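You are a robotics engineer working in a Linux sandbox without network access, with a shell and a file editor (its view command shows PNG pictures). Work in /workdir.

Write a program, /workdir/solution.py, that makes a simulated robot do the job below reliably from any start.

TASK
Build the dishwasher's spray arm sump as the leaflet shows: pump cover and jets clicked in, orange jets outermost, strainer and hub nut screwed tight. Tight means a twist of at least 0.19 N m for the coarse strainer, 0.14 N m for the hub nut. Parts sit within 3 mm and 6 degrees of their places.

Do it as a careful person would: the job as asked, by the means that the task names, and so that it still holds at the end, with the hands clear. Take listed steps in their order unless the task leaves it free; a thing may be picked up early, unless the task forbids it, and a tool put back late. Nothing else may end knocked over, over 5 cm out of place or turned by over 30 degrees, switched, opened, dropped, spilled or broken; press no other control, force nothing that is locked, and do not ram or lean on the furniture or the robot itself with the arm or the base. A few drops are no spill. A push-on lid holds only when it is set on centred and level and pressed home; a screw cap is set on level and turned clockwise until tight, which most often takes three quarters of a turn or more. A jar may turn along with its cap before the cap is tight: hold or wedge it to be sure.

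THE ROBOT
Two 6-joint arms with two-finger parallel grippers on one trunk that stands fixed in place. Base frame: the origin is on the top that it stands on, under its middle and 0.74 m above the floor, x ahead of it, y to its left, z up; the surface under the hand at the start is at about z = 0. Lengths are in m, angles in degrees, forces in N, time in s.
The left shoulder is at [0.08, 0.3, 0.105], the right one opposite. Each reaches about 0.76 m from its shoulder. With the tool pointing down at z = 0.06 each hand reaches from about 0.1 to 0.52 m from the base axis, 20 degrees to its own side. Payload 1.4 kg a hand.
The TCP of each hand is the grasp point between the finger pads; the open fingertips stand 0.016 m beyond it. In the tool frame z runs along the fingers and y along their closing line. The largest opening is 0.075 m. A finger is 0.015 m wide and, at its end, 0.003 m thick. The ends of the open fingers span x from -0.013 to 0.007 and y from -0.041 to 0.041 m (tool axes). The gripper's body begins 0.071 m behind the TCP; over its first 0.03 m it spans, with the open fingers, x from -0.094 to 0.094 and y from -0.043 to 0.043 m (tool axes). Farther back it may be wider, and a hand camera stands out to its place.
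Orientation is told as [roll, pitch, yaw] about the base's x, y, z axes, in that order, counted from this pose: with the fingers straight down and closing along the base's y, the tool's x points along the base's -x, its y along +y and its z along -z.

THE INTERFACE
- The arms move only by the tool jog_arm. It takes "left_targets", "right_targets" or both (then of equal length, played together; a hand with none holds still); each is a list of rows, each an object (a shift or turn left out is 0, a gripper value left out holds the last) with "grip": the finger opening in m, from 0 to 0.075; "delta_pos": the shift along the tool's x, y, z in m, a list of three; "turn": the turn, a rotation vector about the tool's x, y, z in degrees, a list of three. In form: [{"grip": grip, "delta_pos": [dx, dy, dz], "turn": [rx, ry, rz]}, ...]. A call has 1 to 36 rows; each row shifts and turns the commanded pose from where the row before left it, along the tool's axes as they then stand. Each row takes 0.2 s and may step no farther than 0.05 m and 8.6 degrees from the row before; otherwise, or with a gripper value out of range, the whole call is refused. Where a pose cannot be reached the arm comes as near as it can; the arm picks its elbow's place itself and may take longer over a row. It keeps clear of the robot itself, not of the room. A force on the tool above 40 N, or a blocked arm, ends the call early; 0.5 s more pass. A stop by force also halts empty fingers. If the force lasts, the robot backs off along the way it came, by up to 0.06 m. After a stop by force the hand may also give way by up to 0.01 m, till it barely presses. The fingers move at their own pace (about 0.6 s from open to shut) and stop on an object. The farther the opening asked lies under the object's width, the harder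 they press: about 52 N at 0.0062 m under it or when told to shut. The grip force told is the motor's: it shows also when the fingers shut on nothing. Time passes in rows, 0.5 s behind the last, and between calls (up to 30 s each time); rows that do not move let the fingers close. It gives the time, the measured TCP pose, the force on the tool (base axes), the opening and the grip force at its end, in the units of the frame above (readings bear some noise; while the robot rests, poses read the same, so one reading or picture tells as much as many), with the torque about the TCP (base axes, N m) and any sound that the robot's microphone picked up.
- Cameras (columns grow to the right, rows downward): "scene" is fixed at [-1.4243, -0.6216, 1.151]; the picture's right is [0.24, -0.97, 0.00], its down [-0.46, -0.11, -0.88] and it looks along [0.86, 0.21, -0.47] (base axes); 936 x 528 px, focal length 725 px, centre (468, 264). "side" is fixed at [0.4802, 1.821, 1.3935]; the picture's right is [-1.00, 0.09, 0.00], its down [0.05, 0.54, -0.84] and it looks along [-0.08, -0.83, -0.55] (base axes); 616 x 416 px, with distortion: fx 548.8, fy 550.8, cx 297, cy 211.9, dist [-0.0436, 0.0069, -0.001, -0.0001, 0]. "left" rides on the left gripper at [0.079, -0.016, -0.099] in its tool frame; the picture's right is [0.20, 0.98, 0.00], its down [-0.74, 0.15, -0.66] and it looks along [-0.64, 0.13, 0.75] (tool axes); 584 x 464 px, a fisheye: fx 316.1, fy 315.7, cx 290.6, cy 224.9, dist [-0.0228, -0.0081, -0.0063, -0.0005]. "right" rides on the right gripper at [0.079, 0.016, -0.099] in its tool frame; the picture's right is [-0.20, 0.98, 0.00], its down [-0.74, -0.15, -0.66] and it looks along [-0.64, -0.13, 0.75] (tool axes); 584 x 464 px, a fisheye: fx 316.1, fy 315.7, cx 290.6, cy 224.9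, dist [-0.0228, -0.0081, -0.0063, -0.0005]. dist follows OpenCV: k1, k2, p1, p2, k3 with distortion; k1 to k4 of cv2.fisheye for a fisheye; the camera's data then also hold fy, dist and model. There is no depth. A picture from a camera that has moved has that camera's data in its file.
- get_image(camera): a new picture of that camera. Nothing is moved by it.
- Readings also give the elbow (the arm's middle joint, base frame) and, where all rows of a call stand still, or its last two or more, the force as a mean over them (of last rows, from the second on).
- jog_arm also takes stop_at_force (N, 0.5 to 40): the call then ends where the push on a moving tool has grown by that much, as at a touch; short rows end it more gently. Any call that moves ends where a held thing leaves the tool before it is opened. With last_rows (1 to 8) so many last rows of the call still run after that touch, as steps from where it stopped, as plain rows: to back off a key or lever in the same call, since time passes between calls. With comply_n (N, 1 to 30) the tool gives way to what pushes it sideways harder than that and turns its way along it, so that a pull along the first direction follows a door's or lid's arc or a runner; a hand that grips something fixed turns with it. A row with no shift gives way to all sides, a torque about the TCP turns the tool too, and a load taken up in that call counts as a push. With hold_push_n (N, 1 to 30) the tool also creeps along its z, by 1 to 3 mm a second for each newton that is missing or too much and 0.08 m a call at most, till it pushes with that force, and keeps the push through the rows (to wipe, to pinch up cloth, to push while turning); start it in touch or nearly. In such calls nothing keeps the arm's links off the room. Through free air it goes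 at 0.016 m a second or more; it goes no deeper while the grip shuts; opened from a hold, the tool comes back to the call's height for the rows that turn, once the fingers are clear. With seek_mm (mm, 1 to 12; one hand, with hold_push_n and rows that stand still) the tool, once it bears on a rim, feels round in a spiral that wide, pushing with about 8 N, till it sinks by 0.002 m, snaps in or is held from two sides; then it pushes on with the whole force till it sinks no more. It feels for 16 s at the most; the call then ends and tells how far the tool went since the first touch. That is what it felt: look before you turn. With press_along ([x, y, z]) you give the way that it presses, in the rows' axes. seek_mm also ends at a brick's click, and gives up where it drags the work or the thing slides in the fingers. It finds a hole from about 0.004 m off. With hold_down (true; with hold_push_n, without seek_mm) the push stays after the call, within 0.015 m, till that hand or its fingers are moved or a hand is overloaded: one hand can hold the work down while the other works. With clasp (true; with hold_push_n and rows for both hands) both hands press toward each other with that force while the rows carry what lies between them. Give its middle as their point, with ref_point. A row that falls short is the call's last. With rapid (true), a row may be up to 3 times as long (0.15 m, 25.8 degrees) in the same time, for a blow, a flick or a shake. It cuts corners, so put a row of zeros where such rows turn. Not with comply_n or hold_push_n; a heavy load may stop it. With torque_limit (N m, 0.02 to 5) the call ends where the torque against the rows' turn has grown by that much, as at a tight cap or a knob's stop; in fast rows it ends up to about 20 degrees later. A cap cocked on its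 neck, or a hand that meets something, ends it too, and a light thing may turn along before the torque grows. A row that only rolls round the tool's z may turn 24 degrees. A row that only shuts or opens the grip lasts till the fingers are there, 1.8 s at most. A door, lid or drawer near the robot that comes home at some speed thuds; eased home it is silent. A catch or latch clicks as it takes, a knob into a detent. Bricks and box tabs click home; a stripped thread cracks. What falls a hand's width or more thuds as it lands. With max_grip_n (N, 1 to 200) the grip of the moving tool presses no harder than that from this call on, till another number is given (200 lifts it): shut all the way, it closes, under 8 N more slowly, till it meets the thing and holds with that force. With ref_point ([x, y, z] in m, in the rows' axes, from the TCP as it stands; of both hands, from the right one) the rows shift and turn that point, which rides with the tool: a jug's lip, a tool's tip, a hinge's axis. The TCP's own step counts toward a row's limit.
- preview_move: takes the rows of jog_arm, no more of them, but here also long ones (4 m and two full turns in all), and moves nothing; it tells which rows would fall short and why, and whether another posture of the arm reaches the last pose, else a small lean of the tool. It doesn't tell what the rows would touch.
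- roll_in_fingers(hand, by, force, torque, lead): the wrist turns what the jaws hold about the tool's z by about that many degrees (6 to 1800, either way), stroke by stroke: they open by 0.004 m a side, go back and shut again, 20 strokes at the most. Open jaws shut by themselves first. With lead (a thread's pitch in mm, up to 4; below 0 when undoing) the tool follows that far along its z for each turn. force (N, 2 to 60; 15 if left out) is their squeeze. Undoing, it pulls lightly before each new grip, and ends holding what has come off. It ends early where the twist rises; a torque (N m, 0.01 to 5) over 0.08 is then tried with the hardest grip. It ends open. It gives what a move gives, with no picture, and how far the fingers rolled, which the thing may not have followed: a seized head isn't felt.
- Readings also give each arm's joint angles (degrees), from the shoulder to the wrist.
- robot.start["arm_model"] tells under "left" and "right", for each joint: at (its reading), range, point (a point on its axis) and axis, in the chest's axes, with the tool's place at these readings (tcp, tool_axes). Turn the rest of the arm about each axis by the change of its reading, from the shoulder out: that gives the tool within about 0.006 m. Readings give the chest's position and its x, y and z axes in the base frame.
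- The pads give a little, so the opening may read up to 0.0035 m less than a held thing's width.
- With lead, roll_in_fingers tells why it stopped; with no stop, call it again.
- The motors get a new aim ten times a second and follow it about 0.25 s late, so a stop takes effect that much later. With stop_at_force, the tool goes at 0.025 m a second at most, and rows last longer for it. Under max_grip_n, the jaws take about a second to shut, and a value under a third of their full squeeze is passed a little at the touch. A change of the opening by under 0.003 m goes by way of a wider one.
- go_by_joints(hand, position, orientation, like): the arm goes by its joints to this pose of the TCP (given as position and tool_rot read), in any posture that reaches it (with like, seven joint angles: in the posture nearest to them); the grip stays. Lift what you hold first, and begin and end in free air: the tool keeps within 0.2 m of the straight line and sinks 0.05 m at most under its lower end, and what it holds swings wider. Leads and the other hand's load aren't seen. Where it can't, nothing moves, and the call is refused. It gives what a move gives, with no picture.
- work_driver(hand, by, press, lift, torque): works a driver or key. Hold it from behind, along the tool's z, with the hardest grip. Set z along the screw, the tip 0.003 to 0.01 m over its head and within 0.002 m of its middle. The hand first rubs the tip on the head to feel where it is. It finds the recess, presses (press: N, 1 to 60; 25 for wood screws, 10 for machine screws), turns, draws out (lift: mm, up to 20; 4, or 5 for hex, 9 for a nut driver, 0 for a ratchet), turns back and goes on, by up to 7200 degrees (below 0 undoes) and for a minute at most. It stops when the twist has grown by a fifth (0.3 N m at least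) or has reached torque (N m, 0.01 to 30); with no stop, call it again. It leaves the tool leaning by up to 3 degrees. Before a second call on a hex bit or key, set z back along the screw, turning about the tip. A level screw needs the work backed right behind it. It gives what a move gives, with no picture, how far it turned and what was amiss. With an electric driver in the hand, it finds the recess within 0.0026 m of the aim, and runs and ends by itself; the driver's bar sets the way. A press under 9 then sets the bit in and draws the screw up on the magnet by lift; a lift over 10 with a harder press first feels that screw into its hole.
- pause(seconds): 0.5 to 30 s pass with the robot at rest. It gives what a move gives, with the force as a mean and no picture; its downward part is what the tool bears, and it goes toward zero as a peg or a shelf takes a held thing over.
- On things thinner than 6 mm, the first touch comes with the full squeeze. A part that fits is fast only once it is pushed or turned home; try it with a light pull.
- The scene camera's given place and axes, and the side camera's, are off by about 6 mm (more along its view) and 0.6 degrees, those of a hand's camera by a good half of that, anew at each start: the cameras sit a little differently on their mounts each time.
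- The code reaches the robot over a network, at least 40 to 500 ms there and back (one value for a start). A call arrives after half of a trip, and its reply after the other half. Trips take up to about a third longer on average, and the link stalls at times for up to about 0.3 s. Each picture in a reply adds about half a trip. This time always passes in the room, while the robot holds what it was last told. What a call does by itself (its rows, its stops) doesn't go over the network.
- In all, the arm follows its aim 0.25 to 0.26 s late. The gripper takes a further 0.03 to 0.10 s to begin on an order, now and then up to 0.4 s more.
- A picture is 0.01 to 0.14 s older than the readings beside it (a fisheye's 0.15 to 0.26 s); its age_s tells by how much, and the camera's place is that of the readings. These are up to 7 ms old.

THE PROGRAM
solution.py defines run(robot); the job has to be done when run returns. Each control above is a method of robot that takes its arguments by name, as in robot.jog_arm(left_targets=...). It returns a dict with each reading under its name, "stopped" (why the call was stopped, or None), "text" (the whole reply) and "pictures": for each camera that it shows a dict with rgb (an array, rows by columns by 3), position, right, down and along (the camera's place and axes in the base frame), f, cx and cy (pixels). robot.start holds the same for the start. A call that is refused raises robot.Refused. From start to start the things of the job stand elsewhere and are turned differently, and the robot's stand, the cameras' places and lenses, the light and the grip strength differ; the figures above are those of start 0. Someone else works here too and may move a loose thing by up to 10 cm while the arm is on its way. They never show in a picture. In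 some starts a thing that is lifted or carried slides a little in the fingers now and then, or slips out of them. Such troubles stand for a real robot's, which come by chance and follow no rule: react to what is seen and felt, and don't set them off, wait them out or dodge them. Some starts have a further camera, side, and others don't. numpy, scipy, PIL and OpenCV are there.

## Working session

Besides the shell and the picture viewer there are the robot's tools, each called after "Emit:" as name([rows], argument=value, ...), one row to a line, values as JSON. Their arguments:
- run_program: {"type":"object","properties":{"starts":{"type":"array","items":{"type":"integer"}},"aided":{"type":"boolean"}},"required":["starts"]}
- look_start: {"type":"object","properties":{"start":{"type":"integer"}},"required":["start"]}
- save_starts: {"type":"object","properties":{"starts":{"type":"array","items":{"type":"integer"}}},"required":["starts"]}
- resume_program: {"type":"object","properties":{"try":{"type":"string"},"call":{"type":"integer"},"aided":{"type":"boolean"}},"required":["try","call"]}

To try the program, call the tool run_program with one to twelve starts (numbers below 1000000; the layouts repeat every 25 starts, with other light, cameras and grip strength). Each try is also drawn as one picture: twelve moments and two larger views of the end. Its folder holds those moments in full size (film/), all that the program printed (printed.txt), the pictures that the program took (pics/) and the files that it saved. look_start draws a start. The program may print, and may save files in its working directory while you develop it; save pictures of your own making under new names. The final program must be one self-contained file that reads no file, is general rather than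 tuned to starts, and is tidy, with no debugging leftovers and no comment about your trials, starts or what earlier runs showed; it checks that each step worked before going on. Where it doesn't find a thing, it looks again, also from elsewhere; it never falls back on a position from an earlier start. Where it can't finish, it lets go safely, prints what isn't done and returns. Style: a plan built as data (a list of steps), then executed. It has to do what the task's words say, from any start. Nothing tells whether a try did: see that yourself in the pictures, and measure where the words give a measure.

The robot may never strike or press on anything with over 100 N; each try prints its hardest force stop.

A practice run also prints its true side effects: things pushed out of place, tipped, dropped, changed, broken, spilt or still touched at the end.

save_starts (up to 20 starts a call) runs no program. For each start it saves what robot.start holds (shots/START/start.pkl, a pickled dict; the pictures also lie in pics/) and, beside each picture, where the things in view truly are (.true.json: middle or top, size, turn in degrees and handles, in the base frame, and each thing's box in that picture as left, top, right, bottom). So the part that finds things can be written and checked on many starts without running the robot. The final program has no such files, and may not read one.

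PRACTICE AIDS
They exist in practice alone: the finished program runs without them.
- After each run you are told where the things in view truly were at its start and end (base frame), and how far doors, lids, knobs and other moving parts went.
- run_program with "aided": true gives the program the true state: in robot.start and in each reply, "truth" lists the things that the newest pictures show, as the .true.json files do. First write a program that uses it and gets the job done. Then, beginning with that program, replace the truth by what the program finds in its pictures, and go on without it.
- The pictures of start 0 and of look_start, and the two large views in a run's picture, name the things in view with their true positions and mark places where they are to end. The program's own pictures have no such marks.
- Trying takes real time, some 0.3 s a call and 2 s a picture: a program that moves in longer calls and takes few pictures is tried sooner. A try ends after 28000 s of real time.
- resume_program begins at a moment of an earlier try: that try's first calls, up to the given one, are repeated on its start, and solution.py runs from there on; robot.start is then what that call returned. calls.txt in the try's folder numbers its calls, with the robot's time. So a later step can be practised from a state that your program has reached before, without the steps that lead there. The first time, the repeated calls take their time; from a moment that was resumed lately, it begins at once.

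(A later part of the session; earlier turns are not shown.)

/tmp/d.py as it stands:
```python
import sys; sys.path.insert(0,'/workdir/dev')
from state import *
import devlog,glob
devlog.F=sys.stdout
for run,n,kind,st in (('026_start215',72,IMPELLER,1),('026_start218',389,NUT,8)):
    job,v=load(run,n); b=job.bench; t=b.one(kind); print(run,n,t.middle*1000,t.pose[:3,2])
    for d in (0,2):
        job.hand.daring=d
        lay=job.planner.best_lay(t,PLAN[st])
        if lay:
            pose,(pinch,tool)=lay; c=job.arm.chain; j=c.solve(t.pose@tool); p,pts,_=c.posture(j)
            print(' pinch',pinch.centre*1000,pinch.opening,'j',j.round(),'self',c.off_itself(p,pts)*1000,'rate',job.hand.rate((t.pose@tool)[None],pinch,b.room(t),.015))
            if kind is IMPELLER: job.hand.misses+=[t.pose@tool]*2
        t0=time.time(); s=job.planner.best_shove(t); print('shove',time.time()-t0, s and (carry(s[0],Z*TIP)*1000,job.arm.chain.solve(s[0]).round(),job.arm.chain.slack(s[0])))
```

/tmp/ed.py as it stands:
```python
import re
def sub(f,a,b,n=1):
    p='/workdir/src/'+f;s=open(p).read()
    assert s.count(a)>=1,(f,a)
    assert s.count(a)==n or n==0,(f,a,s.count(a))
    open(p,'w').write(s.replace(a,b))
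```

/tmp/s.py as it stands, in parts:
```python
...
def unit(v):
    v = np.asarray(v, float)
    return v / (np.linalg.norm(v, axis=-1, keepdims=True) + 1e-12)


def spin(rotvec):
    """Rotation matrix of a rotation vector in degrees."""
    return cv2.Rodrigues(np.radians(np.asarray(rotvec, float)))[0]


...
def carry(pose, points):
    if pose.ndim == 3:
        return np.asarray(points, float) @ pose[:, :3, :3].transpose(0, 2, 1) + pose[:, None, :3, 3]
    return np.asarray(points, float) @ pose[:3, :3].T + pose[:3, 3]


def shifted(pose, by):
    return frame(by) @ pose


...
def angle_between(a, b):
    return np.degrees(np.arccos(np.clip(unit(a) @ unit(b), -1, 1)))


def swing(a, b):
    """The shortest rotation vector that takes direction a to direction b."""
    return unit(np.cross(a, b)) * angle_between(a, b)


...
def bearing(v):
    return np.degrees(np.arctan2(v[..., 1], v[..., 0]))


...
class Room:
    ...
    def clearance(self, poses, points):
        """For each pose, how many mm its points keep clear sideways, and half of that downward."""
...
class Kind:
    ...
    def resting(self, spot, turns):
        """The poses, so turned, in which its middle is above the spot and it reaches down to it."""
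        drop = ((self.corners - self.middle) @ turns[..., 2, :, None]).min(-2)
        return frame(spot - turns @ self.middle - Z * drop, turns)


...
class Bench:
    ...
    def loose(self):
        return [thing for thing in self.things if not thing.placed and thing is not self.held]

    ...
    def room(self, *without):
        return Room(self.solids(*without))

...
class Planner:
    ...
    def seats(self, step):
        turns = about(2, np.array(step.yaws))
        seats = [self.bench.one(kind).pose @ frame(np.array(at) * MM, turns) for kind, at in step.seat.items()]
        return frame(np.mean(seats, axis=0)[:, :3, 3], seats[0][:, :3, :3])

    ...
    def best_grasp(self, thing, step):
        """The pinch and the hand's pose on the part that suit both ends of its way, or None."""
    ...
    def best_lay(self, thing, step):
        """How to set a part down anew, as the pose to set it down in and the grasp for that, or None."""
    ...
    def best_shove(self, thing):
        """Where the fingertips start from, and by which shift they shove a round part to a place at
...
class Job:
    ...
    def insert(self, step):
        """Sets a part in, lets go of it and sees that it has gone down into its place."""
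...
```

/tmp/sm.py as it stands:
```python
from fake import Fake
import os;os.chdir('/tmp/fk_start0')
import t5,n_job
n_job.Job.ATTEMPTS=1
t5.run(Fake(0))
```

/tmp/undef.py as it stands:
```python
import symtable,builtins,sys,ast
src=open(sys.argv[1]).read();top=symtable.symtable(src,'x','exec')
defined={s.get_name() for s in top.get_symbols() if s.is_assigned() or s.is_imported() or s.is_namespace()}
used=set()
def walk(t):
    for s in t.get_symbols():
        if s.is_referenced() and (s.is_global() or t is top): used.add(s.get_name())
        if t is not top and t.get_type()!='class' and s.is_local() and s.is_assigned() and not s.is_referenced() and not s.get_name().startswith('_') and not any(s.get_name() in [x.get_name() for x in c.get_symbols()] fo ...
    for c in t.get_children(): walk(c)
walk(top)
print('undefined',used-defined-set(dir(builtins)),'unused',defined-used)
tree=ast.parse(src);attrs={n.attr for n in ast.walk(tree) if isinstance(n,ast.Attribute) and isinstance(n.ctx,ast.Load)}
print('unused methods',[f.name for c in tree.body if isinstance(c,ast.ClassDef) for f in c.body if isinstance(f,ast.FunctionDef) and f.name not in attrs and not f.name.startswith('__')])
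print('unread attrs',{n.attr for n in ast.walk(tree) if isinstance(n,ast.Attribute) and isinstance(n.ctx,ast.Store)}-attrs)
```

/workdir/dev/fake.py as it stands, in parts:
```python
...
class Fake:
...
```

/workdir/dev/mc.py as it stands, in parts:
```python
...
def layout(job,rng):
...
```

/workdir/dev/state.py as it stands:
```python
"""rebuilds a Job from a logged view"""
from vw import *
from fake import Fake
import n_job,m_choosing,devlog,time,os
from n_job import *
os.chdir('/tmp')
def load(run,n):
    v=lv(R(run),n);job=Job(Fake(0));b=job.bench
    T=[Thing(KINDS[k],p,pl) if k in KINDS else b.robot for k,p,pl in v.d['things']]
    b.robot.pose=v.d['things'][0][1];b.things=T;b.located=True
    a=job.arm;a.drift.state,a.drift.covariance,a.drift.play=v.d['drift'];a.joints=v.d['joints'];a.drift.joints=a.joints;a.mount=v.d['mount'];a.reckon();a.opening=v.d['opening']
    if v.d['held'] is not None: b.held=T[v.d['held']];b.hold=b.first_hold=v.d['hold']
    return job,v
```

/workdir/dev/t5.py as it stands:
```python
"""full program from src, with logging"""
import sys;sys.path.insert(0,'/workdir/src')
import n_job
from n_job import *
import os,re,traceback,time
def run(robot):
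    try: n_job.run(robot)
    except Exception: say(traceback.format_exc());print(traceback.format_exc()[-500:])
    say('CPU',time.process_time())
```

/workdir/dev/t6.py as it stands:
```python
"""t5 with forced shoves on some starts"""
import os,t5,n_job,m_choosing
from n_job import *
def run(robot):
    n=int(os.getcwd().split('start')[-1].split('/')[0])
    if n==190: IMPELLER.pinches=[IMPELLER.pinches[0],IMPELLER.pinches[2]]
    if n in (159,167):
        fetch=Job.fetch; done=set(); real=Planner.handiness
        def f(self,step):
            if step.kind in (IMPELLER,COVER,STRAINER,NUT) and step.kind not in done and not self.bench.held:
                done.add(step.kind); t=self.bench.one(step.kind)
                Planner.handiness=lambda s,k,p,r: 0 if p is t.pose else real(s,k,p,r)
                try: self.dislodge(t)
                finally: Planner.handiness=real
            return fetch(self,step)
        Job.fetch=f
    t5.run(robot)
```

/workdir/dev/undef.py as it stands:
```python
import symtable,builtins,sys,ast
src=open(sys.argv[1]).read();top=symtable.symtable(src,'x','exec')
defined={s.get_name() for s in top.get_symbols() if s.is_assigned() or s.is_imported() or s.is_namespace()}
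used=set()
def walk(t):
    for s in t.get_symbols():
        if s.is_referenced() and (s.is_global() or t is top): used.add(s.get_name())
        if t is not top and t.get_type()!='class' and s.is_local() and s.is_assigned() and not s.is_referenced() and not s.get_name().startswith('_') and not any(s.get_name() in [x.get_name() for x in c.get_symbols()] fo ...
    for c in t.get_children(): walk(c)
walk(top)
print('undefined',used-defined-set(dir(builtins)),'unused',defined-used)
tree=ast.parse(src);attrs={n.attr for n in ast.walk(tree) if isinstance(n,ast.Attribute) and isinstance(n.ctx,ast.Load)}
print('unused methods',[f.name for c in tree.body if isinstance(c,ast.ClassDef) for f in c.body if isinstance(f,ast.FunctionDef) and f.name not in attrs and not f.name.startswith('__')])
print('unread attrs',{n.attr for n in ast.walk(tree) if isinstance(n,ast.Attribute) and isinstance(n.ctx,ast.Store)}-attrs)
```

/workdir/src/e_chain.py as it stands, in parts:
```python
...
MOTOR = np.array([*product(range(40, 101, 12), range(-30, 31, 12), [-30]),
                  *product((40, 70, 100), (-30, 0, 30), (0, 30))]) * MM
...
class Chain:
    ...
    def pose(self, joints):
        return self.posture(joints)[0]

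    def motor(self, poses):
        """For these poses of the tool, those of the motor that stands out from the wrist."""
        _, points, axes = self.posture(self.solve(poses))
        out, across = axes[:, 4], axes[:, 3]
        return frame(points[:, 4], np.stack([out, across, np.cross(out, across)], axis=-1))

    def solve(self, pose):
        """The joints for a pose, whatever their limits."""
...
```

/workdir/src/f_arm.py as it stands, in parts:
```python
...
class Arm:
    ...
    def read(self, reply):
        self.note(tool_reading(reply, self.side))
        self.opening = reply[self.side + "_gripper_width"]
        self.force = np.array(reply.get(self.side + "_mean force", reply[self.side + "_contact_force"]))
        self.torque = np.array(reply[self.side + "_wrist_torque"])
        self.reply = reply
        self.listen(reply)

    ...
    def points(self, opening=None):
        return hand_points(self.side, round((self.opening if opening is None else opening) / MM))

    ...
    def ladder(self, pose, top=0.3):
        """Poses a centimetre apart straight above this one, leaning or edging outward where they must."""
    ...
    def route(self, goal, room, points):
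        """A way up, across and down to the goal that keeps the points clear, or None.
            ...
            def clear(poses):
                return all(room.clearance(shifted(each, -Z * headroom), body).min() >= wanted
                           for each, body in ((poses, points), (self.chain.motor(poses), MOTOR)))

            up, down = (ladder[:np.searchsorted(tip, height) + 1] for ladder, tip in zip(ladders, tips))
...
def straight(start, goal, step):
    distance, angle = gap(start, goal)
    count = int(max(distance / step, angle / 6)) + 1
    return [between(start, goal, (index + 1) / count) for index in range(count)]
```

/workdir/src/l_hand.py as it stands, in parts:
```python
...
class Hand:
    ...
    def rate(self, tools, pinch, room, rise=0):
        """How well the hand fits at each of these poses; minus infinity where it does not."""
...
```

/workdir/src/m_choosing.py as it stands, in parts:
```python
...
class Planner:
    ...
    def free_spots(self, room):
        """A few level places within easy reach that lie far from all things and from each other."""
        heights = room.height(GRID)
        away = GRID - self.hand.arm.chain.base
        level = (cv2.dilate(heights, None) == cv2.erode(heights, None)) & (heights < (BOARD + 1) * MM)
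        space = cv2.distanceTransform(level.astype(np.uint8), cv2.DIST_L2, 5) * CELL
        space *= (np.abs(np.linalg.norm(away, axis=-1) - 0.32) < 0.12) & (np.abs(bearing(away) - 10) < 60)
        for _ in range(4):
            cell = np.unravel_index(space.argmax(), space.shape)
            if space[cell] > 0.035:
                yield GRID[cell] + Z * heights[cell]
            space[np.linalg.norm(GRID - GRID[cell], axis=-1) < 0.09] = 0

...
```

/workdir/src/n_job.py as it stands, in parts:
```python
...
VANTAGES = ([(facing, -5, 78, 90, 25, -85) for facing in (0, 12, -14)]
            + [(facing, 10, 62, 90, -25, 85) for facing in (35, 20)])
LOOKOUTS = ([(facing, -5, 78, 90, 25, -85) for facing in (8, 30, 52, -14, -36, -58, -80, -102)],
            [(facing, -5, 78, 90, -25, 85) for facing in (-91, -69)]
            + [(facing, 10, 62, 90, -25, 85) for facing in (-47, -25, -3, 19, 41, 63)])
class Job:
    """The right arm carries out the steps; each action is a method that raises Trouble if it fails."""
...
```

```bash
cd /workdir; cat > /tmp/w.py <<'EOF'
import sys; sys.path.insert(0,'/workdir/dev')
from state import *
import devlog,glob,re
np.set_printoptions(precision=0,suppress=True,linewidth=200)
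m_choosing.say=lambda *a:None
for run in '021_start129 021_start133 021_start135 022_start179 022_start183 022_start185 022_start195'.split():
    txt=open(f'/workdir/runs/{run}/dev.txt').read()
    head=txt[:txt.index('===== screw coarse strainer')]
    n=int(re.findall(r'look (\d+)',head)[-1])
    job,v=load(run,n); b=job.bench; t=b.one(STRAINER); step=[s for s in PLAN if s.kind is STRAINER][0]
    c=job.arm.chain
    for d in (0,2,4):
        job.hand.daring=d
        g=None if angle_between(t.pose[:3,2],Z)>60 else job.planner.best_grasp(t,step)
        lay=(None,g) if g else job.planner.best_lay(t,step)
        if lay:
            pinch,tool=lay[1]; p=t.pose@tool
            lad=job.arm.ladder(p@BACK); r=job.arm.route(lad[min(6,len(lad)-1)],b.room(),job.arm.points(pinch.opening))
            ys=[carry(c.motor(np.array(x)),MOTOR)[...,1].min()*1000 for x in ([p],lad[:7],r or [p])]
            print(run,t.middle*1000,'d',d,'w',pinch.width*1000,c.solve(p),'rate',job.hand.rate(p[None],pinch,b.room(t),.015),'route',r is not None,'block y',np.array(ys)); break
    else: print(run,'NONE')
EOF
dev/py /tmp/w.py; dev/py /tmp/d.py 2>&1 | cut -c1-260
```

```text
021_start129 [ 479. -600.   32.] d 0 w 55.4 [-45.  32.  77.  35.  13. -49.] rate [49.] route True block y [-702. -695. -695.]
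021_start133 [ 363. -520.   49.] d 0 w 11.2 [-36.  13.  85.  62.   4.  10.] rate [57.] route True block y [-597. -593. -593.]
021_start135 [ 480. -593.   31.] d 0 w 55.4 [-44.  35.  71.  42.  14. -45.] rate [50.] route True block y [-706. -702. -702.]
022_start179 [ 478. -602.   32.] d 0 w 55.4 [-45.  32.  78.  33.  13. -49.] rate [48.] route True block y [-702. -696. -696.]
022_start183 [ 360. -519.   50.] d 0 w 11.2 [-36.  13.  86.  62.   3.  10.] rate [57.] route True block y [-595. -591. -591.]
022_start185 [ 473. -599.   29.] d 0 w 55.4 [-43.  39.  60.  55.   6. -45.] rate [46.] route True block y [-708. -702. -702.]
022_start195 [ 422. -599.   26.] d 0 w 55.4 [-36.  47.  44.  81. -23. -52.] rate [55.] route True block y [-666. -653. -646.]
026_start215 72 [ 201.2 -311.6   21.2] [-0.7  0.   0.7]
  lay 206.17 [332.5 45.0 37.0] axis [48.3 -12.9 86.6]
 pinch [ 0.  0. 22.] 0.0271 j [ -3.   8. 111.  84.  -2.  -0.] self 10.703076090227178 rate [45.4]
  shoves 4 15 [86.6 0.0 68.0 0.0 -16.4 -38.6 -90.8] [85.5 0.0 98.0 0.0 -16.4 -38.6 -90.8] [84.0 0.0 128.0 0.0 -16.4 -38.6 -90.8]
shove 0.899940013885498 (array([ 201.5, -349. ,    8.1]), array([ -6., -13., 126.,  74., -24., -73.]), np.float64(12.913126093772222))
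  lay 189.65 [332.5 45.0 36.9] axis [48.3 -12.9 86.6]
 pinch [ 0.  0. 22.] 0.0271 j [-24.  11. 112.  85.  16.   8.] self 7.393111751134426 rate [32.2]
  shoves 4 15 [86.6 0.0 68.0 0.0 -16.4 -38.6 -90.8] [85.5 0.0 98.0 0.0 -16.4 -38.6 -90.8] [84.0 0.0 128.0 0.0 -16.4 -38.6 -90.8]
shove 0.9449424743652344 (array([ 201.5, -349. ,    8.1]), array([ -6., -13., 126.,  74., -24., -73.]), np.float64(12.913126093772222))
026_start218 389 [ 144.8 -296.6   10.8] [-0. -0. -1.]
  lay 0
  shoves 1 15 [83.9 -0.0 -38.0 0.0 -27.5 -44.4 -85.3]
shove 0.5018260478973389 (array([ 139. , -265.6,    7.5]), array([ 31.,   3., 124.,  83., -14., -47.]), np.float64(8.481307573142402))
  lay 118.80 [280.0 -285.0 35.4] axis [68.3 -68.3 -25.9]
 pinch [ 0.  0. 12.] 0.039200000000000006 j [-15.   1. 126.  79.   5. -14.] self 2.0497018418040995 rate [28.3]
  shoves 9 15 [85.2 -9.8 -36.7 0.0 -27.5 -44.4 -85.3] [83.9 -0.0 -38.0 0.0 -27.5 -44.4 -85.3] [72.1 -33.1 123.6 0.0 -31.5 -39.5 -86.3]
shove 0.7218685150146484 (array([ 150.1, -267.3,    7.5]), array([ 29.,   4., 122.,  82., -15., -45.]), np.float64(13.374739144225954))
```

```bash
cd /workdir; cat > /tmp/w2.py <<'EOF'
import sys; sys.path.insert(0,'/workdir/dev')
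from state import *
import devlog
devlog.F=sys.stdout
np.set_printoptions(precision=0,suppress=True,linewidth=200)
job,v=load('030_start218',371); b=job.bench; c=job.arm.chain; t=b.one(NUT)
for j in VANTAGES+LOOKOUTS[0]+LOOKOUTS[1]:
    p=c.pose(np.array([j],float)); print(j, b.room().clearance(c.motor(p),MOTOR), carry(c.motor(p),MOTOR)[0].min(0)*1000)
print(t.middle*1000)
for d in (0,2,4):
    job.hand.daring=d
    print(d, job.planner.best_lay(t,PLAN[8]) is not None); s=job.planner.best_shove(t)
    if s: print(s[1]*1000, b.room(t).clearance(c.motor(np.array(straight(s[0],shifted(s[0],s[1]),.01))),MOTOR))
EOF
dev/py /tmp/w2.py; grep -n "shove" runs/030_start218/dev.txt | cut -c1-250; (dev/py mc.py 0 40 > /tmp/mcA.txt &  dev/py mc.py 40 40 > /tmp/mcB.txt; wait); grep -hv '^[0-9]* $' /tmp/mcA.txt /tmp/mcB.txt | cut -c1-300
```

```text
(0, -5, 78, 90, 25, -85) [20] [ 349. -330.  354.]
(12, -5, 78, 90, 25, -85) [20] [ 337. -269.  354.]
(-14, -5, 78, 90, 25, -85) [20] [ 333. -417.  354.]
(35, 10, 62, 90, -25, 85) [20] [ 336. -120.  356.]
(20, 10, 62, 90, -25, 85) [20] [ 386. -206.  356.]
(8, -5, 78, 90, 25, -85) [20] [ 342. -289.  354.]
(30, -5, 78, 90, 25, -85) [20] [ 296. -181.  354.]
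(52, -5, 78, 90, 25, -85) [20] [214. -91. 354.]
(-14, -5, 78, 90, 25, -85) [20] [ 333. -417.  354.]
(-36, -5, 78, 90, 25, -85) [20] [ 276. -538.  354.]
(-58, -5, 78, 90, 25, -85) [20] [ 188. -625.  354.]
(-80, -5, 78, 90, 25, -85) [20] [  81. -664.  354.]
(-102, -5, 78, 90, 25, -85) [20] [ -45. -662.  354.]
(-91, -5, 78, 90, -25, 85) [20] [  24. -665.  354.]
(-69, -5, 78, 90, -25, 85) [20] [ 136. -651.  354.]
(-47, 10, 62, 90, -25, 85) [20] [ 282. -637.  356.]
(-25, 10, 62, 90, -25, 85) [20] [ 371. -510.  356.]
(-3, 10, 62, 90, -25, 85) [20] [ 415. -353.  356.]
(19, 10, 62, 90, -25, 85) [20] [ 388. -212.  356.]
(41, 10, 62, 90, -25, 85) [20] [310. -88. 356.]
(63, 10, 62, 90, -25, 85) [20] [196.   5. 356.]
[ 147. -297.   12.]
  lay 0
0 False
  shoves 6 15 [76.2 0.0 38.0 0.0 -46.0 24.7 -85.3] [73.5 -33.1 123.6 0.0 -31.5 -39.5 -86.3] [73.1 -25.4 94.7 0.0 -31.5 -39.5 -86.3]
[ 0. 38.  0.] [20 20 20  9]
  lay 120.96 [160.0 -27.5 17.4] axis [-25.0 93.3 -25.9]
2 True
  shoves 18 15 [85.4 -9.8 -36.7 0.0 -27.5 -44.4 -85.3] [81.5 -0.0 -38.0 0.0 -27.5 -44.4 -85.3] [79.2 0.0 38.0 0.0 -50.0 22.4 -83.7]
[-10. -37.   0.] [20 20 20 13]
  lay 135.96 [160.0 -27.5 17.4] axis [-25.0 93.3 -25.9]
4 True
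  shoves 28 45.03 [50.7 0.0 98.0 0.0 -50.0 22.4 -83.7] [49.3 17.6 -65.7 0.0 -44.4 -27.5 -85.3] [49.2 0.0 128.0 0.0 -50.0 7.5 -86.3]
[ 0. 98.  0.] [20 20 20 20 20 20 20 20 20 20]
839:  shoves 18 15 [89.1 17.6 65.7 0.0 -44.4 -32.1 -83.7] [88.4 25.4 94.7 0.0 -44.4 -32.1 -83.7] [88.0 -0.0 -68.0 0.0 -44.4 -32.1 -83.7]
840:shove hub nut [17.6 65.7 0.0] tool z [-44.4 -32.1 -83.7] joints [2.6 0.4 127.2 81.1 -17.5 -33.1]
12 noroute-to pump cover [ 416. -552.   14.] axis [   0.   -0. -100.] | noroute-with pump cover [ 416. -552.   14.] axis [   0.   -0. -100.]False
24 noroute-to pump cover [ 445. -527.   40.] axis [-11. -93. -35.] | noroute-with pump cover [ 445. -527.   40.] axis [-11. -93. -35.]False
27 noroute-to pump cover [ 158. -261.   27.] axis [-85.  52.  -0.] | noroute-with pump cover [ 158. -261.   27.] axis [-85.  52.  -0.]False
29 NONE steel screen [457. 218.  38.] axis [  0.   0. 100.] laid 0
37 shove d0 [ 0. 98.  0.] hub nut [ 203. -283.   11.] axis [   0.    0. -100.]
39 noroute-to pump cover [172. -81.  14.] axis [  -0.   -0. -100.] | noroute-with pump cover [172. -81.  14.] axis [  -0.   -0. -100.]False
48 NONE steel screen [452. 210.  38.] axis [  0.   0. 100.] laid 0
55 noroute-to pump cover [ 443. -470.   32.] axis [  -0.    0. -100.] | noroute-with pump cover [ 443. -470.   32.] axis [  -0.    0. -100.]False
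65 NONE steel screen [450. 190.  38.] axis [  0.   0. 100.] laid 0
69 noroute-to pump cover [ 463. -612.   27.] axis [-42. -91.  -1.] | noroute-with pump cover [ 463. -612.   27.] axis [-42. -91.  -1.]False
```

```bash
cd /workdir; cat > /tmp/w3.py <<'EOF'
import sys; sys.path.insert(0,'/workdir/dev')
from mc import *
for n in (12,24,27,39,55,69):
    job=Job(Fake(0));b=job.bench;a=job.arm;P=job.planner;c=a.chain;layout(job,np.random.default_rng(n))
    for step in PLAN[:2]:
        ts=[t for t in b.loose() if t.kind is step.kind]
        if ts: ts[0].pose=P.seats(step)[0];ts[0].placed=True
    t=b.one(COVER); step=PLAN[2]
    for k in range(3):
        g=P.best_grasp(t,step); lay=(None,g) if g else P.best_lay(t,step)
        pose,(pinch,tool)=lay
        lad=a.ladder(t.pose@tool@BACK); goal=lad[min(6,len(lad)-1)]; L=a.ladder(goal)
        print(n,k,bool(g),t.middle*1000,c.solve(t.pose@tool),len(lad),len(L),'rate',job.hand.rate((t.pose@tool)[None],pinch,b.room(t),.015))
        print('   ',b.room().clearance(c.motor(lad),MOTOR),b.room().clearance(lad,a.points(pinch.opening)), carry(c.motor(lad[-1:]),MOTOR)[0].min(0)*1000,carry(c.motor(lad[-1:]),MOTOR)[0].max(0)*1000)
        if g: break
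        tilt=angle_between(pose[:3,2],Z);st=0 if tilt<60 and t.kind.stands else min(t.kind.tilts,key=lambda r:abs(r-max(90,tilt)))
        t.pose=t.kind.resting(carry(pose,t.kind.middle)*[1,1,0]+Z*carry(pose,t.kind.corners)[:,2].min(),spin(unit(swing(Z,pose[:3,2]+1e-6*X))*(st-tilt))@pose[:3,:3])
EOF
dev/py /tmp/w3.py
```

```text
12 0 False [ 416. -552.   14.] [-35.  36.  67.  66. -10. -41.] 27 21 rate [54.]
    [20 20 20 20 20 20 20 20 20 20 20 20 20 20 20 20 20 20 20 20 20 20 20 20 20 20 20] [ 9 13 20 20 20 20 20 20 20 20 20 20 20 20 20 20 20 20 20 20 20 20 20 20 20 20 20] [ 341. -576.  462.] [ 444. -479.  546.]
12 1 False [305.  37.  32.] [  69.   39.   64.   87.  -49. -103.] 26 20 rate [50.]
    [20 20 20 20 20 20 20 20 20 20 20 20 20 20 20 20 20 20 20 20 20 20 20 20 20 20] [ 9  9 20 20 20 20 20 20 20 20 20 20 20 20 20 20 20 20 20 20 20 20 20 20 20 20] [139.  17. 416.] [221. 112. 496.]
12 2 True [ 130. -113.   28.] [119.  -3. 137.  60. -43.  70.] 26 20 rate [44.]
    [20 20 20 20 20 20 20 20 20 20 20 20 20 20 20 20 20 20 20 20 20 20 20 20 20 20] [ 9  9 13 13 13 13 13 13 13 13 20 20 20 20 20 20 13 13 13 13  9  6  4  6  4  4] [-106. -189.  395.] [-10. -89. 475.]
24 0 False [ 445. -527.   40.] [-24.  35.  63.  79.  -4. 106.] 24 18 rate [56.]
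    [20 20 20 20 20 20 20 20 20 20 20 20 20 20 20 20 20 20 20 20 20 20 20 20] [ 6  6 20 20 20 20 20 20 20 20 20 20 20 20 20 20 20 20 20 20 20 20 20 20] [ 379. -505.  435.] [ 478. -417.  518.]
24 1 True [ 130. -110.   28.] [119.  -3. 137.  59. -43.  71.] 26 20 rate [45.]
    [20 20 20 20 20 20 20 20 20 20 20 20 20 20 20 20 20 20 20 20 20 20 20 20 20 20] [ 9  9 13 13 13 13 13 13 13 13 13 13 13 20 20 13 13 13 13 13  9  9  6  6  6  4] [-103. -190.  394.] [ -7. -90. 475.]
27 0 False [ 158. -261.   27.] [ 22.  -2. 120.  86. -11. -57.] 26 20 rate [45.]
    [20 20 20 20 20 20 20 20 20 20 20 20 20 20 20 20 20 20 20 20 20 20 20 20 20 20] [13 13 13 13  6  4  6 13 20 20 20 20 20 20 20 20 20 20 20 20 20 20 20 20 20 20] [ 178. -270.  460.] [ 280. -181.  544.]
27 1 True [ 130. -113.   28.] [119.  -3. 137.  60. -43.  70.] 26 20 rate [44.]
    [20 20 20 20 20 20 20 20 20 20 20 20 20 20 20 20 20 20 20 20 20 20 20 20 20 20] [ 9  9 13 13 13 13 13 13 13 13 20 20 20 20 20 20 13 13 13  9  9  6  4  6  4  4] [-106. -189.  395.] [-10. -89. 475.]
39 0 False [172. -81.  14.] [ 81. -30. 148.  22. -33. -32.] 28 22 rate [43.]
    [9 9 9 9 9 9 9 9 9 9 9 9 9 9 9 9 9 9 9 9 9 9 9 9 9 9 9 9] [ 9 13 20 20 20 20 20 20 20 20 20 20 20 20 20 20 20 20 20 20 20 20 20 20 20 20 20 20] [  38. -145.  448.] [102. -58. 532.]
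39 1 True [ 130. -113.   28.] [119.  -3. 137.  60. -43.  70.] 26 20 rate [44.]
    [20 20 20 20 20 20 20 20 20 20 20 20 20 20 20 20 20 20 20 20 20 20 20 20 20 20] [ 9  9 13 13 13 13 13 13 13 13 20 20 20 20 20 20 13 13 13 13  9  6  4  6  4  4] [-106. -189.  395.] [-10. -89. 475.]
55 0 False [ 443. -470.   32.] [-38.  27.  84.  58.  49.  75.] 26 20 rate [54.]
    [20 20 20 20 20 20 20 20 20 20 20 20 20 20 20 20 20 20 20 20 20 20 20 20 20 20] [ 9 13 13 13 13 20 20 20 20 20 20 20 20 20 20 20 20 20 20 20 20 20 20 20 20 20] [ 305. -614.  424.] [ 406. -516.  505.]
55 1 True [ 130. -113.   28.] [119.  -3. 137.  60. -43.  70.] 26 20 rate [44.]
    [20 20 20 20 20 20 20 20 20 20 20 20 20 20 20 20 20 20 20 20 20 20 20 20 20 20] [ 9  9 13 13 13 13 13 13 13 13 20 20 20 20 20 20 13 13 13  9  9  6  4  6  4  4] [-106. -189.  395.] [-10. -89. 475.]
69 0 False [ 463. -612.   27.] [-34.  37.  65.  61.   4.  99.] 25 19 rate [54.]
    [20 20 20 20 20 20 20 20 20 20 20 20 20 20 20 20 20 20 20 20 20 20 20 20 20] [13 13 13 20 20 20 20 20 20 20 20 20 20 20 20 20 20 20 20 20 20 20 20 20 20] [ 375. -601.  435.] [ 478. -504.  519.]
69 1 True [ 130. -113.   28.] [119.  -3. 137.  60. -43.  70.] 26 20 rate [44.]
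    [20 20 20 20 20 20 20 20 20 20 20 20 20 20 20 20 20 20 20 20 20 20 20 20 20 20] [ 9  9 13 13 13 13 13 13 13 13 20 20 20 20 20 20 13 13 13  9  9  6  4  6  4  4] [-106. -189.  395.] [-10. -89. 475.]
```

```bash
cd /workdir; cat > /tmp/e2.py <<'EOF'
from ed import sub
sub('f_arm.py','''                return all(room.clearance(shifted(each, -Z * headroom), body).min() >= wanted
                           for each, body in ((poses, points), (self.chain.motor(poses), MOTOR)))
''','''                motors = self.chain.motor(poses)
                bodies = (poses, points), (motors[motors[:, 2, 3] < 0.27], MOTOR)
                return all((room.clearance(shifted(at, -Z * headroom), body) >= wanted).all() for at, body in bodies)
''')
EOF
cd /tmp && python3 e2.py; cd /workdir; (dev/py mc.py 0 60 > /tmp/mcA.txt 2>&1 &  dev/py mc.py 60 60 > /tmp/mcB.txt 2>&1; wait); grep -hv '^[0-9]* $' /tmp/mcA.txt /tmp/mcB.txt | cut -c1-300
```

```text
12 noroute-to pump cover [ 416. -552.   14.] axis [   0.   -0. -100.] | noroute-with pump cover [ 416. -552.   14.] axis [   0.   -0. -100.]False
24 noroute-to pump cover [ 445. -527.   40.] axis [-11. -93. -35.] | noroute-with pump cover [ 445. -527.   40.] axis [-11. -93. -35.]False
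27 noroute-to pump cover [ 158. -261.   27.] axis [-85.  52.  -0.] | noroute-with pump cover [ 158. -261.   27.] axis [-85.  52.  -0.]False
29 NONE steel screen [457. 218.  38.] axis [  0.   0. 100.] laid 0
37 shove d0 [ 0. 98.  0.] hub nut [ 203. -283.   11.] axis [   0.    0. -100.]
39 noroute-to pump cover [172. -81.  14.] axis [  -0.   -0. -100.] | noroute-with pump cover [172. -81.  14.] axis [  -0.   -0. -100.]False
48 NONE steel screen [452. 210.  38.] axis [  0.   0. 100.] laid 0
55 noroute-to pump cover [ 443. -470.   32.] axis [  -0.    0. -100.]
65 NONE steel screen [450. 190.  38.] axis [  0.   0. 100.] laid 0
69 noroute-to pump cover [ 463. -612.   27.] axis [-42. -91.  -1.] | noroute-with pump cover [ 463. -612.   27.] axis [-42. -91.  -1.]False
100 noroute-to pump cover [ 414. -523.   43.] axis [-34. -93. -16.] | noroute-with pump cover [ 414. -523.   43.] axis [-34. -93. -16.]False
104 NONE steel screen [437. 188.  38.] axis [  0.   0. 100.] laid 0
```

```bash
cd /workdir; diff -r old/src_030 src -x __pycache__; head -c 400 solution.py
```

```text
diff -r -x __pycache__ old/src_030/e_chain.py src/e_chain.py
9a10,11
> MOTOR = np.array([*product(range(40, 101, 12), range(-30, 31, 12), [-30]),
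>                   *product((40, 70, 100), (-30, 0, 30), (0, 30))]) * MM
51a54,59
> 
>     def motor(self, poses):
>         """For these poses of the tool, those of the motor that stands out from the wrist."""
>         _, points, axes = self.posture(self.solve(poses))
>         out, across = axes[:, 4], axes[:, 3]
>         return frame(points[:, 4], np.stack([out, across, np.cross(out, across)], axis=-1))
diff -r -x __pycache__ old/src_030/f_arm.py src/f_arm.py
300c300,302
<                 return room.clearance(shifted(poses, -Z * headroom), points).min() >= wanted
---
>                 motors = self.chain.motor(poses)
>                 bodies = (poses, points), (motors[motors[:, 2, 3] < 0.27], MOTOR)
>                 return all((room.clearance(shifted(at, -Z * headroom), body) >= wanted).all() for at, body in bodies)
diff -r -x __pycache__ old/src_030/l_hand.py src/l_hand.py
30,31c30,32
<         body = np.minimum(room.clearance(poses, opened[opened[:, 2] <= TIP - 0.012]),
<                           room.clearance(poses @ BACK, opened))
---
>         body = np.min([room.clearance(poses, opened[opened[:, 2] <= TIP - 0.012]),
>                        room.clearance(poses @ BACK, opened),
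>                        room.clearance(self.arm.chain.motor(poses), MOTOR)], axis=0)
import sys;sys.path.insert(0,'/workdir/dev')
from t6 import run
```

```bash
cd /workdir; dev/build; mkdir -p /tmp/o30; cd dev; for n in 12 24 55; do PYTHONPATH=/workdir/old/src_030:/workdir/dev python mc.py $n 1 | cut -c1-200; done; grep -n "path" fake.py vw.py | head
```

```text
2385 lines; longest 119Traceback (most recent call last):
  File "/workdir/dev/mc.py", line 2, in <module>
    from fake import Fake
  File "/workdir/dev/fake.py", line 2, in <module>
    from fit import *
  File "/workdir/dev/fit.py", line 3, in <module>
    from ld import *
  File "/workdir/dev/ld.py", line 2, in <module>
    import pickle,glob,numpy as np,cv2
ModuleNotFoundError: No module named 'cv2'
Traceback (most recent call last):
  File "/workdir/dev/mc.py", line 2, in <module>
    from fake import Fake
  File "/workdir/dev/fake.py", line 2, in <module>
    from fit import *
  File "/workdir/dev/fit.py", line 3, in <module>
    from ld import *
  File "/workdir/dev/ld.py", line 2, in <module>
    import pickle,glob,numpy as np,cv2
ModuleNotFoundError: No module named 'cv2'
Traceback (most recent call last):
  File "/workdir/dev/mc.py", line 2, in <module>
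    from fake import Fake
  File "/workdir/dev/fake.py", line 2, in <module>
    from fit import *
  File "/workdir/dev/fit.py", line 3, in <module>
    from ld import *
  File "/workdir/dev/ld.py", line 2, in <module>
    import pickle,glob,numpy as np,cv2
ModuleNotFoundError: No module named 'cv2'
```

```bash
cd /workdir; cat > /tmp/e3.py <<'EOF'
from ed import sub
sub('m_choosing.py','''        space *= (np.abs(np.linalg.norm(away, axis=-1) - 0.32) < 0.12) & (np.abs(bearing(away) - 10) < 60)
''','''        space *= (np.abs(np.linalg.norm(away, axis=-1) - 0.32) < 0.12) & (np.abs(bearing(away) - 10) < 60)
        space *= np.linalg.norm(GRID, axis=-1) > 0.21
''')
sub('m_choosing.py','''"""A few level places within easy reach that lie far from all things and from each other."""''','''"""A few level places within easy reach, far from the trunk, from all things and from each other."""''')
EOF
cd /tmp && python3 e3.py; cd /workdir; (dev/py mc.py 0 60 > /tmp/mcA.txt 2>&1 &  dev/py mc.py 60 60 > /tmp/mcB.txt 2>&1; wait); grep -hv '^[0-9]* $' /tmp/mcA.txt /tmp/mcB.txt | cut -c1-300; grep -h "  lay " runs/02[1-9]*/dev.txt runs/030*/dev.txt | grep -o '\[[-0-9. ]*\] axis' | awk '{gsub(/\[/,"");print int($1/20)*20, int($2/20)*20}' | sort | uniq -c | sort -rn | head -20
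```

```text
29 NONE steel screen [457. 218.  38.] axis [  0.   0. 100.] laid 0
37 shove d0 [ 0. 98.  0.] hub nut [ 203. -283.   11.] axis [   0.    0. -100.]
48 NONE steel screen [452. 210.  38.] axis [  0.   0. 100.] laid 0
65 NONE steel screen [450. 190.  38.] axis [  0.   0. 100.] laid 0
104 NONE steel screen [437. 188.  38.] axis [  0.   0. 100.] laid 0
     15 120 -100
     14 320 40
      4 300 20
      3 300 40
      2 420 -360
      2 300 60
      2 280 60
      2 280 -280
      1 420 -420
      1 420 -380
      1 400 -420
      1 400 -380
      1 340 20
      1 280 20
      1 160 -20
```

```bash
cd /workdir; dev/build; python3 dev/undef.py solution.py | grep -v "unused local"; for d in runs/*/; do f=$d/dev.txt; [ -f $f ] && grep -m1 "sight steel screen" $f | grep -o "TRUE \[[^]]*\]"; done | awk '{gsub(/[\[\]]/,"");print int($2/10)*10, int($3/10)*10}' | sort | uniq -c | sort -rn; grep -n "SCREEN = " -B12 -A14 src/i_kinds.py
```

```text
2386 lines; longest 119
undefined set() unused {'run'}
unused methods ['click', 'screw', 'align']
unread attrs set()
     73 370 190
78-TUB = Kind("tub", tub_shape(), (GREY, (80, 125), 55), period=360, snug=True)
79-JIG, BEHIND = Kind("board", board_shape(), snug=True), Kind("back", behind_board_shape())
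80-CUP = Kind("cup", cup_shape(), (GREY, (26,), 85))
81-BOTTLE = Kind("bottle", bottle_shape(), (BLACK, (12,), 108))
82-VALVE = Kind("check valve", valve_shape(), (RED, (10,), 20), [Pinch((0, 0, 22), 19.3, 3)], 20,
83-             (0, 90), (50, 70, 90), snug=True)
84-IMPELLER = Kind("impeller", impeller_shape(), (GREEN, (17,), 10), [
85-    Pinch((0, 0, 19.5), 14, 3, leans=range(-55, 96, 5)),
86-    Pinch((0, 0, 22), 14, 3, leans=(-60, -65), cost=10),
87-    Pinch((0, 0, 2), 34.5, 3, cost=8)], 20, (0, 35, 115, 180), (0, 15, 30, 45, 55, 115, 180), snug=True)
88-COVER = Kind("pump cover", cover_shape(), (WHITE, (28,), 22), [Pinch((0, 0, 16), 55.2, 6)], 40,
89-             (0, 90, 180), (0, 20, 90, 105, 180), snug=True)
90:SCREEN = Kind("steel screen", screen_shape(), (GREY, (119, 74), 8), [
91-    Pinch((13.2, -30.3, 16), 50, 6, (90, 270), range(-35, 41, 5)),
92-    Pinch((13.2, -30.3, 16), 10, 6, (0, 180), range(-35, 41, 5))], 200, period=360)
93-FILTER = Kind("fine filter", filter_shape(), (YELLOW, (29,), 55), [Pinch((0, 0, 55), 56.1, 4)], 45,
94-              (0, 90, 180), (0, 15, 90, 105, 180))
95-STRAINER = Kind("coarse strainer", strainer_shape(), (BLACK, (28,), 35), [
96-    Pinch((0, 0, 54), 11.2, 5, (0, 180), range(-45, 66, 5)),
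97-    Pinch((0, 0, 54), 41.2, 5, (90, 270), range(-45, 66, 5)),
98-    Pinch((0, 0, 41.7), 55.4, 5),
99-    Pinch((0, 0, 30), 60.1, 6, (0, 180), cost=10, endwise=True)], 40, (0, 84), (0, 12, 84), 180)
100-WASHER = Kind("thrust washer", washer_shape(), (WHITE, (16,), 8), [Pinch((0, 0, 2), 32.2, 3)], 20)
101-SPRAY_ARM = Kind("spray arm", spray_arm_shape(), (WHITE, (148, 18), 14), [
102-    Pinch((x, 0, 10.5), width, 4, (0, 180), range(-40, 46, 5), abs(x) / 6)
103-    for x, width in ((0, 44.2), (-72, 37.4), (72, 37.4), (-112, 33), (112, 33))], 200, period=180)
104-POKE = Pinch((112, 0, 3), 0, 0, leans=range(-45, 46, 5))
```

```bash
cd /workdir; dev/py /tmp/sm.py 2>&1 | tail -5; grep -c "DEV\|say(" solution.py; cp solution.py old/solution_031.py; cp -r src old/src_031
```

```text
insert the check valve: the sump is nowhere to be seen
Not done: insert the check valve; insert the impeller; click the pump cover; insert the steel screen; insert the fine filter; screw the coarse strainer; insert the thrust washer; insert the spray arm; screw the hub nut; align the spray arm; click the blue jet; click the blue jet; align the spray arm; click the blue jet; click the blue jet; align the spray arm; click the orange jet; click the orange jet; align the spray arm
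0
```

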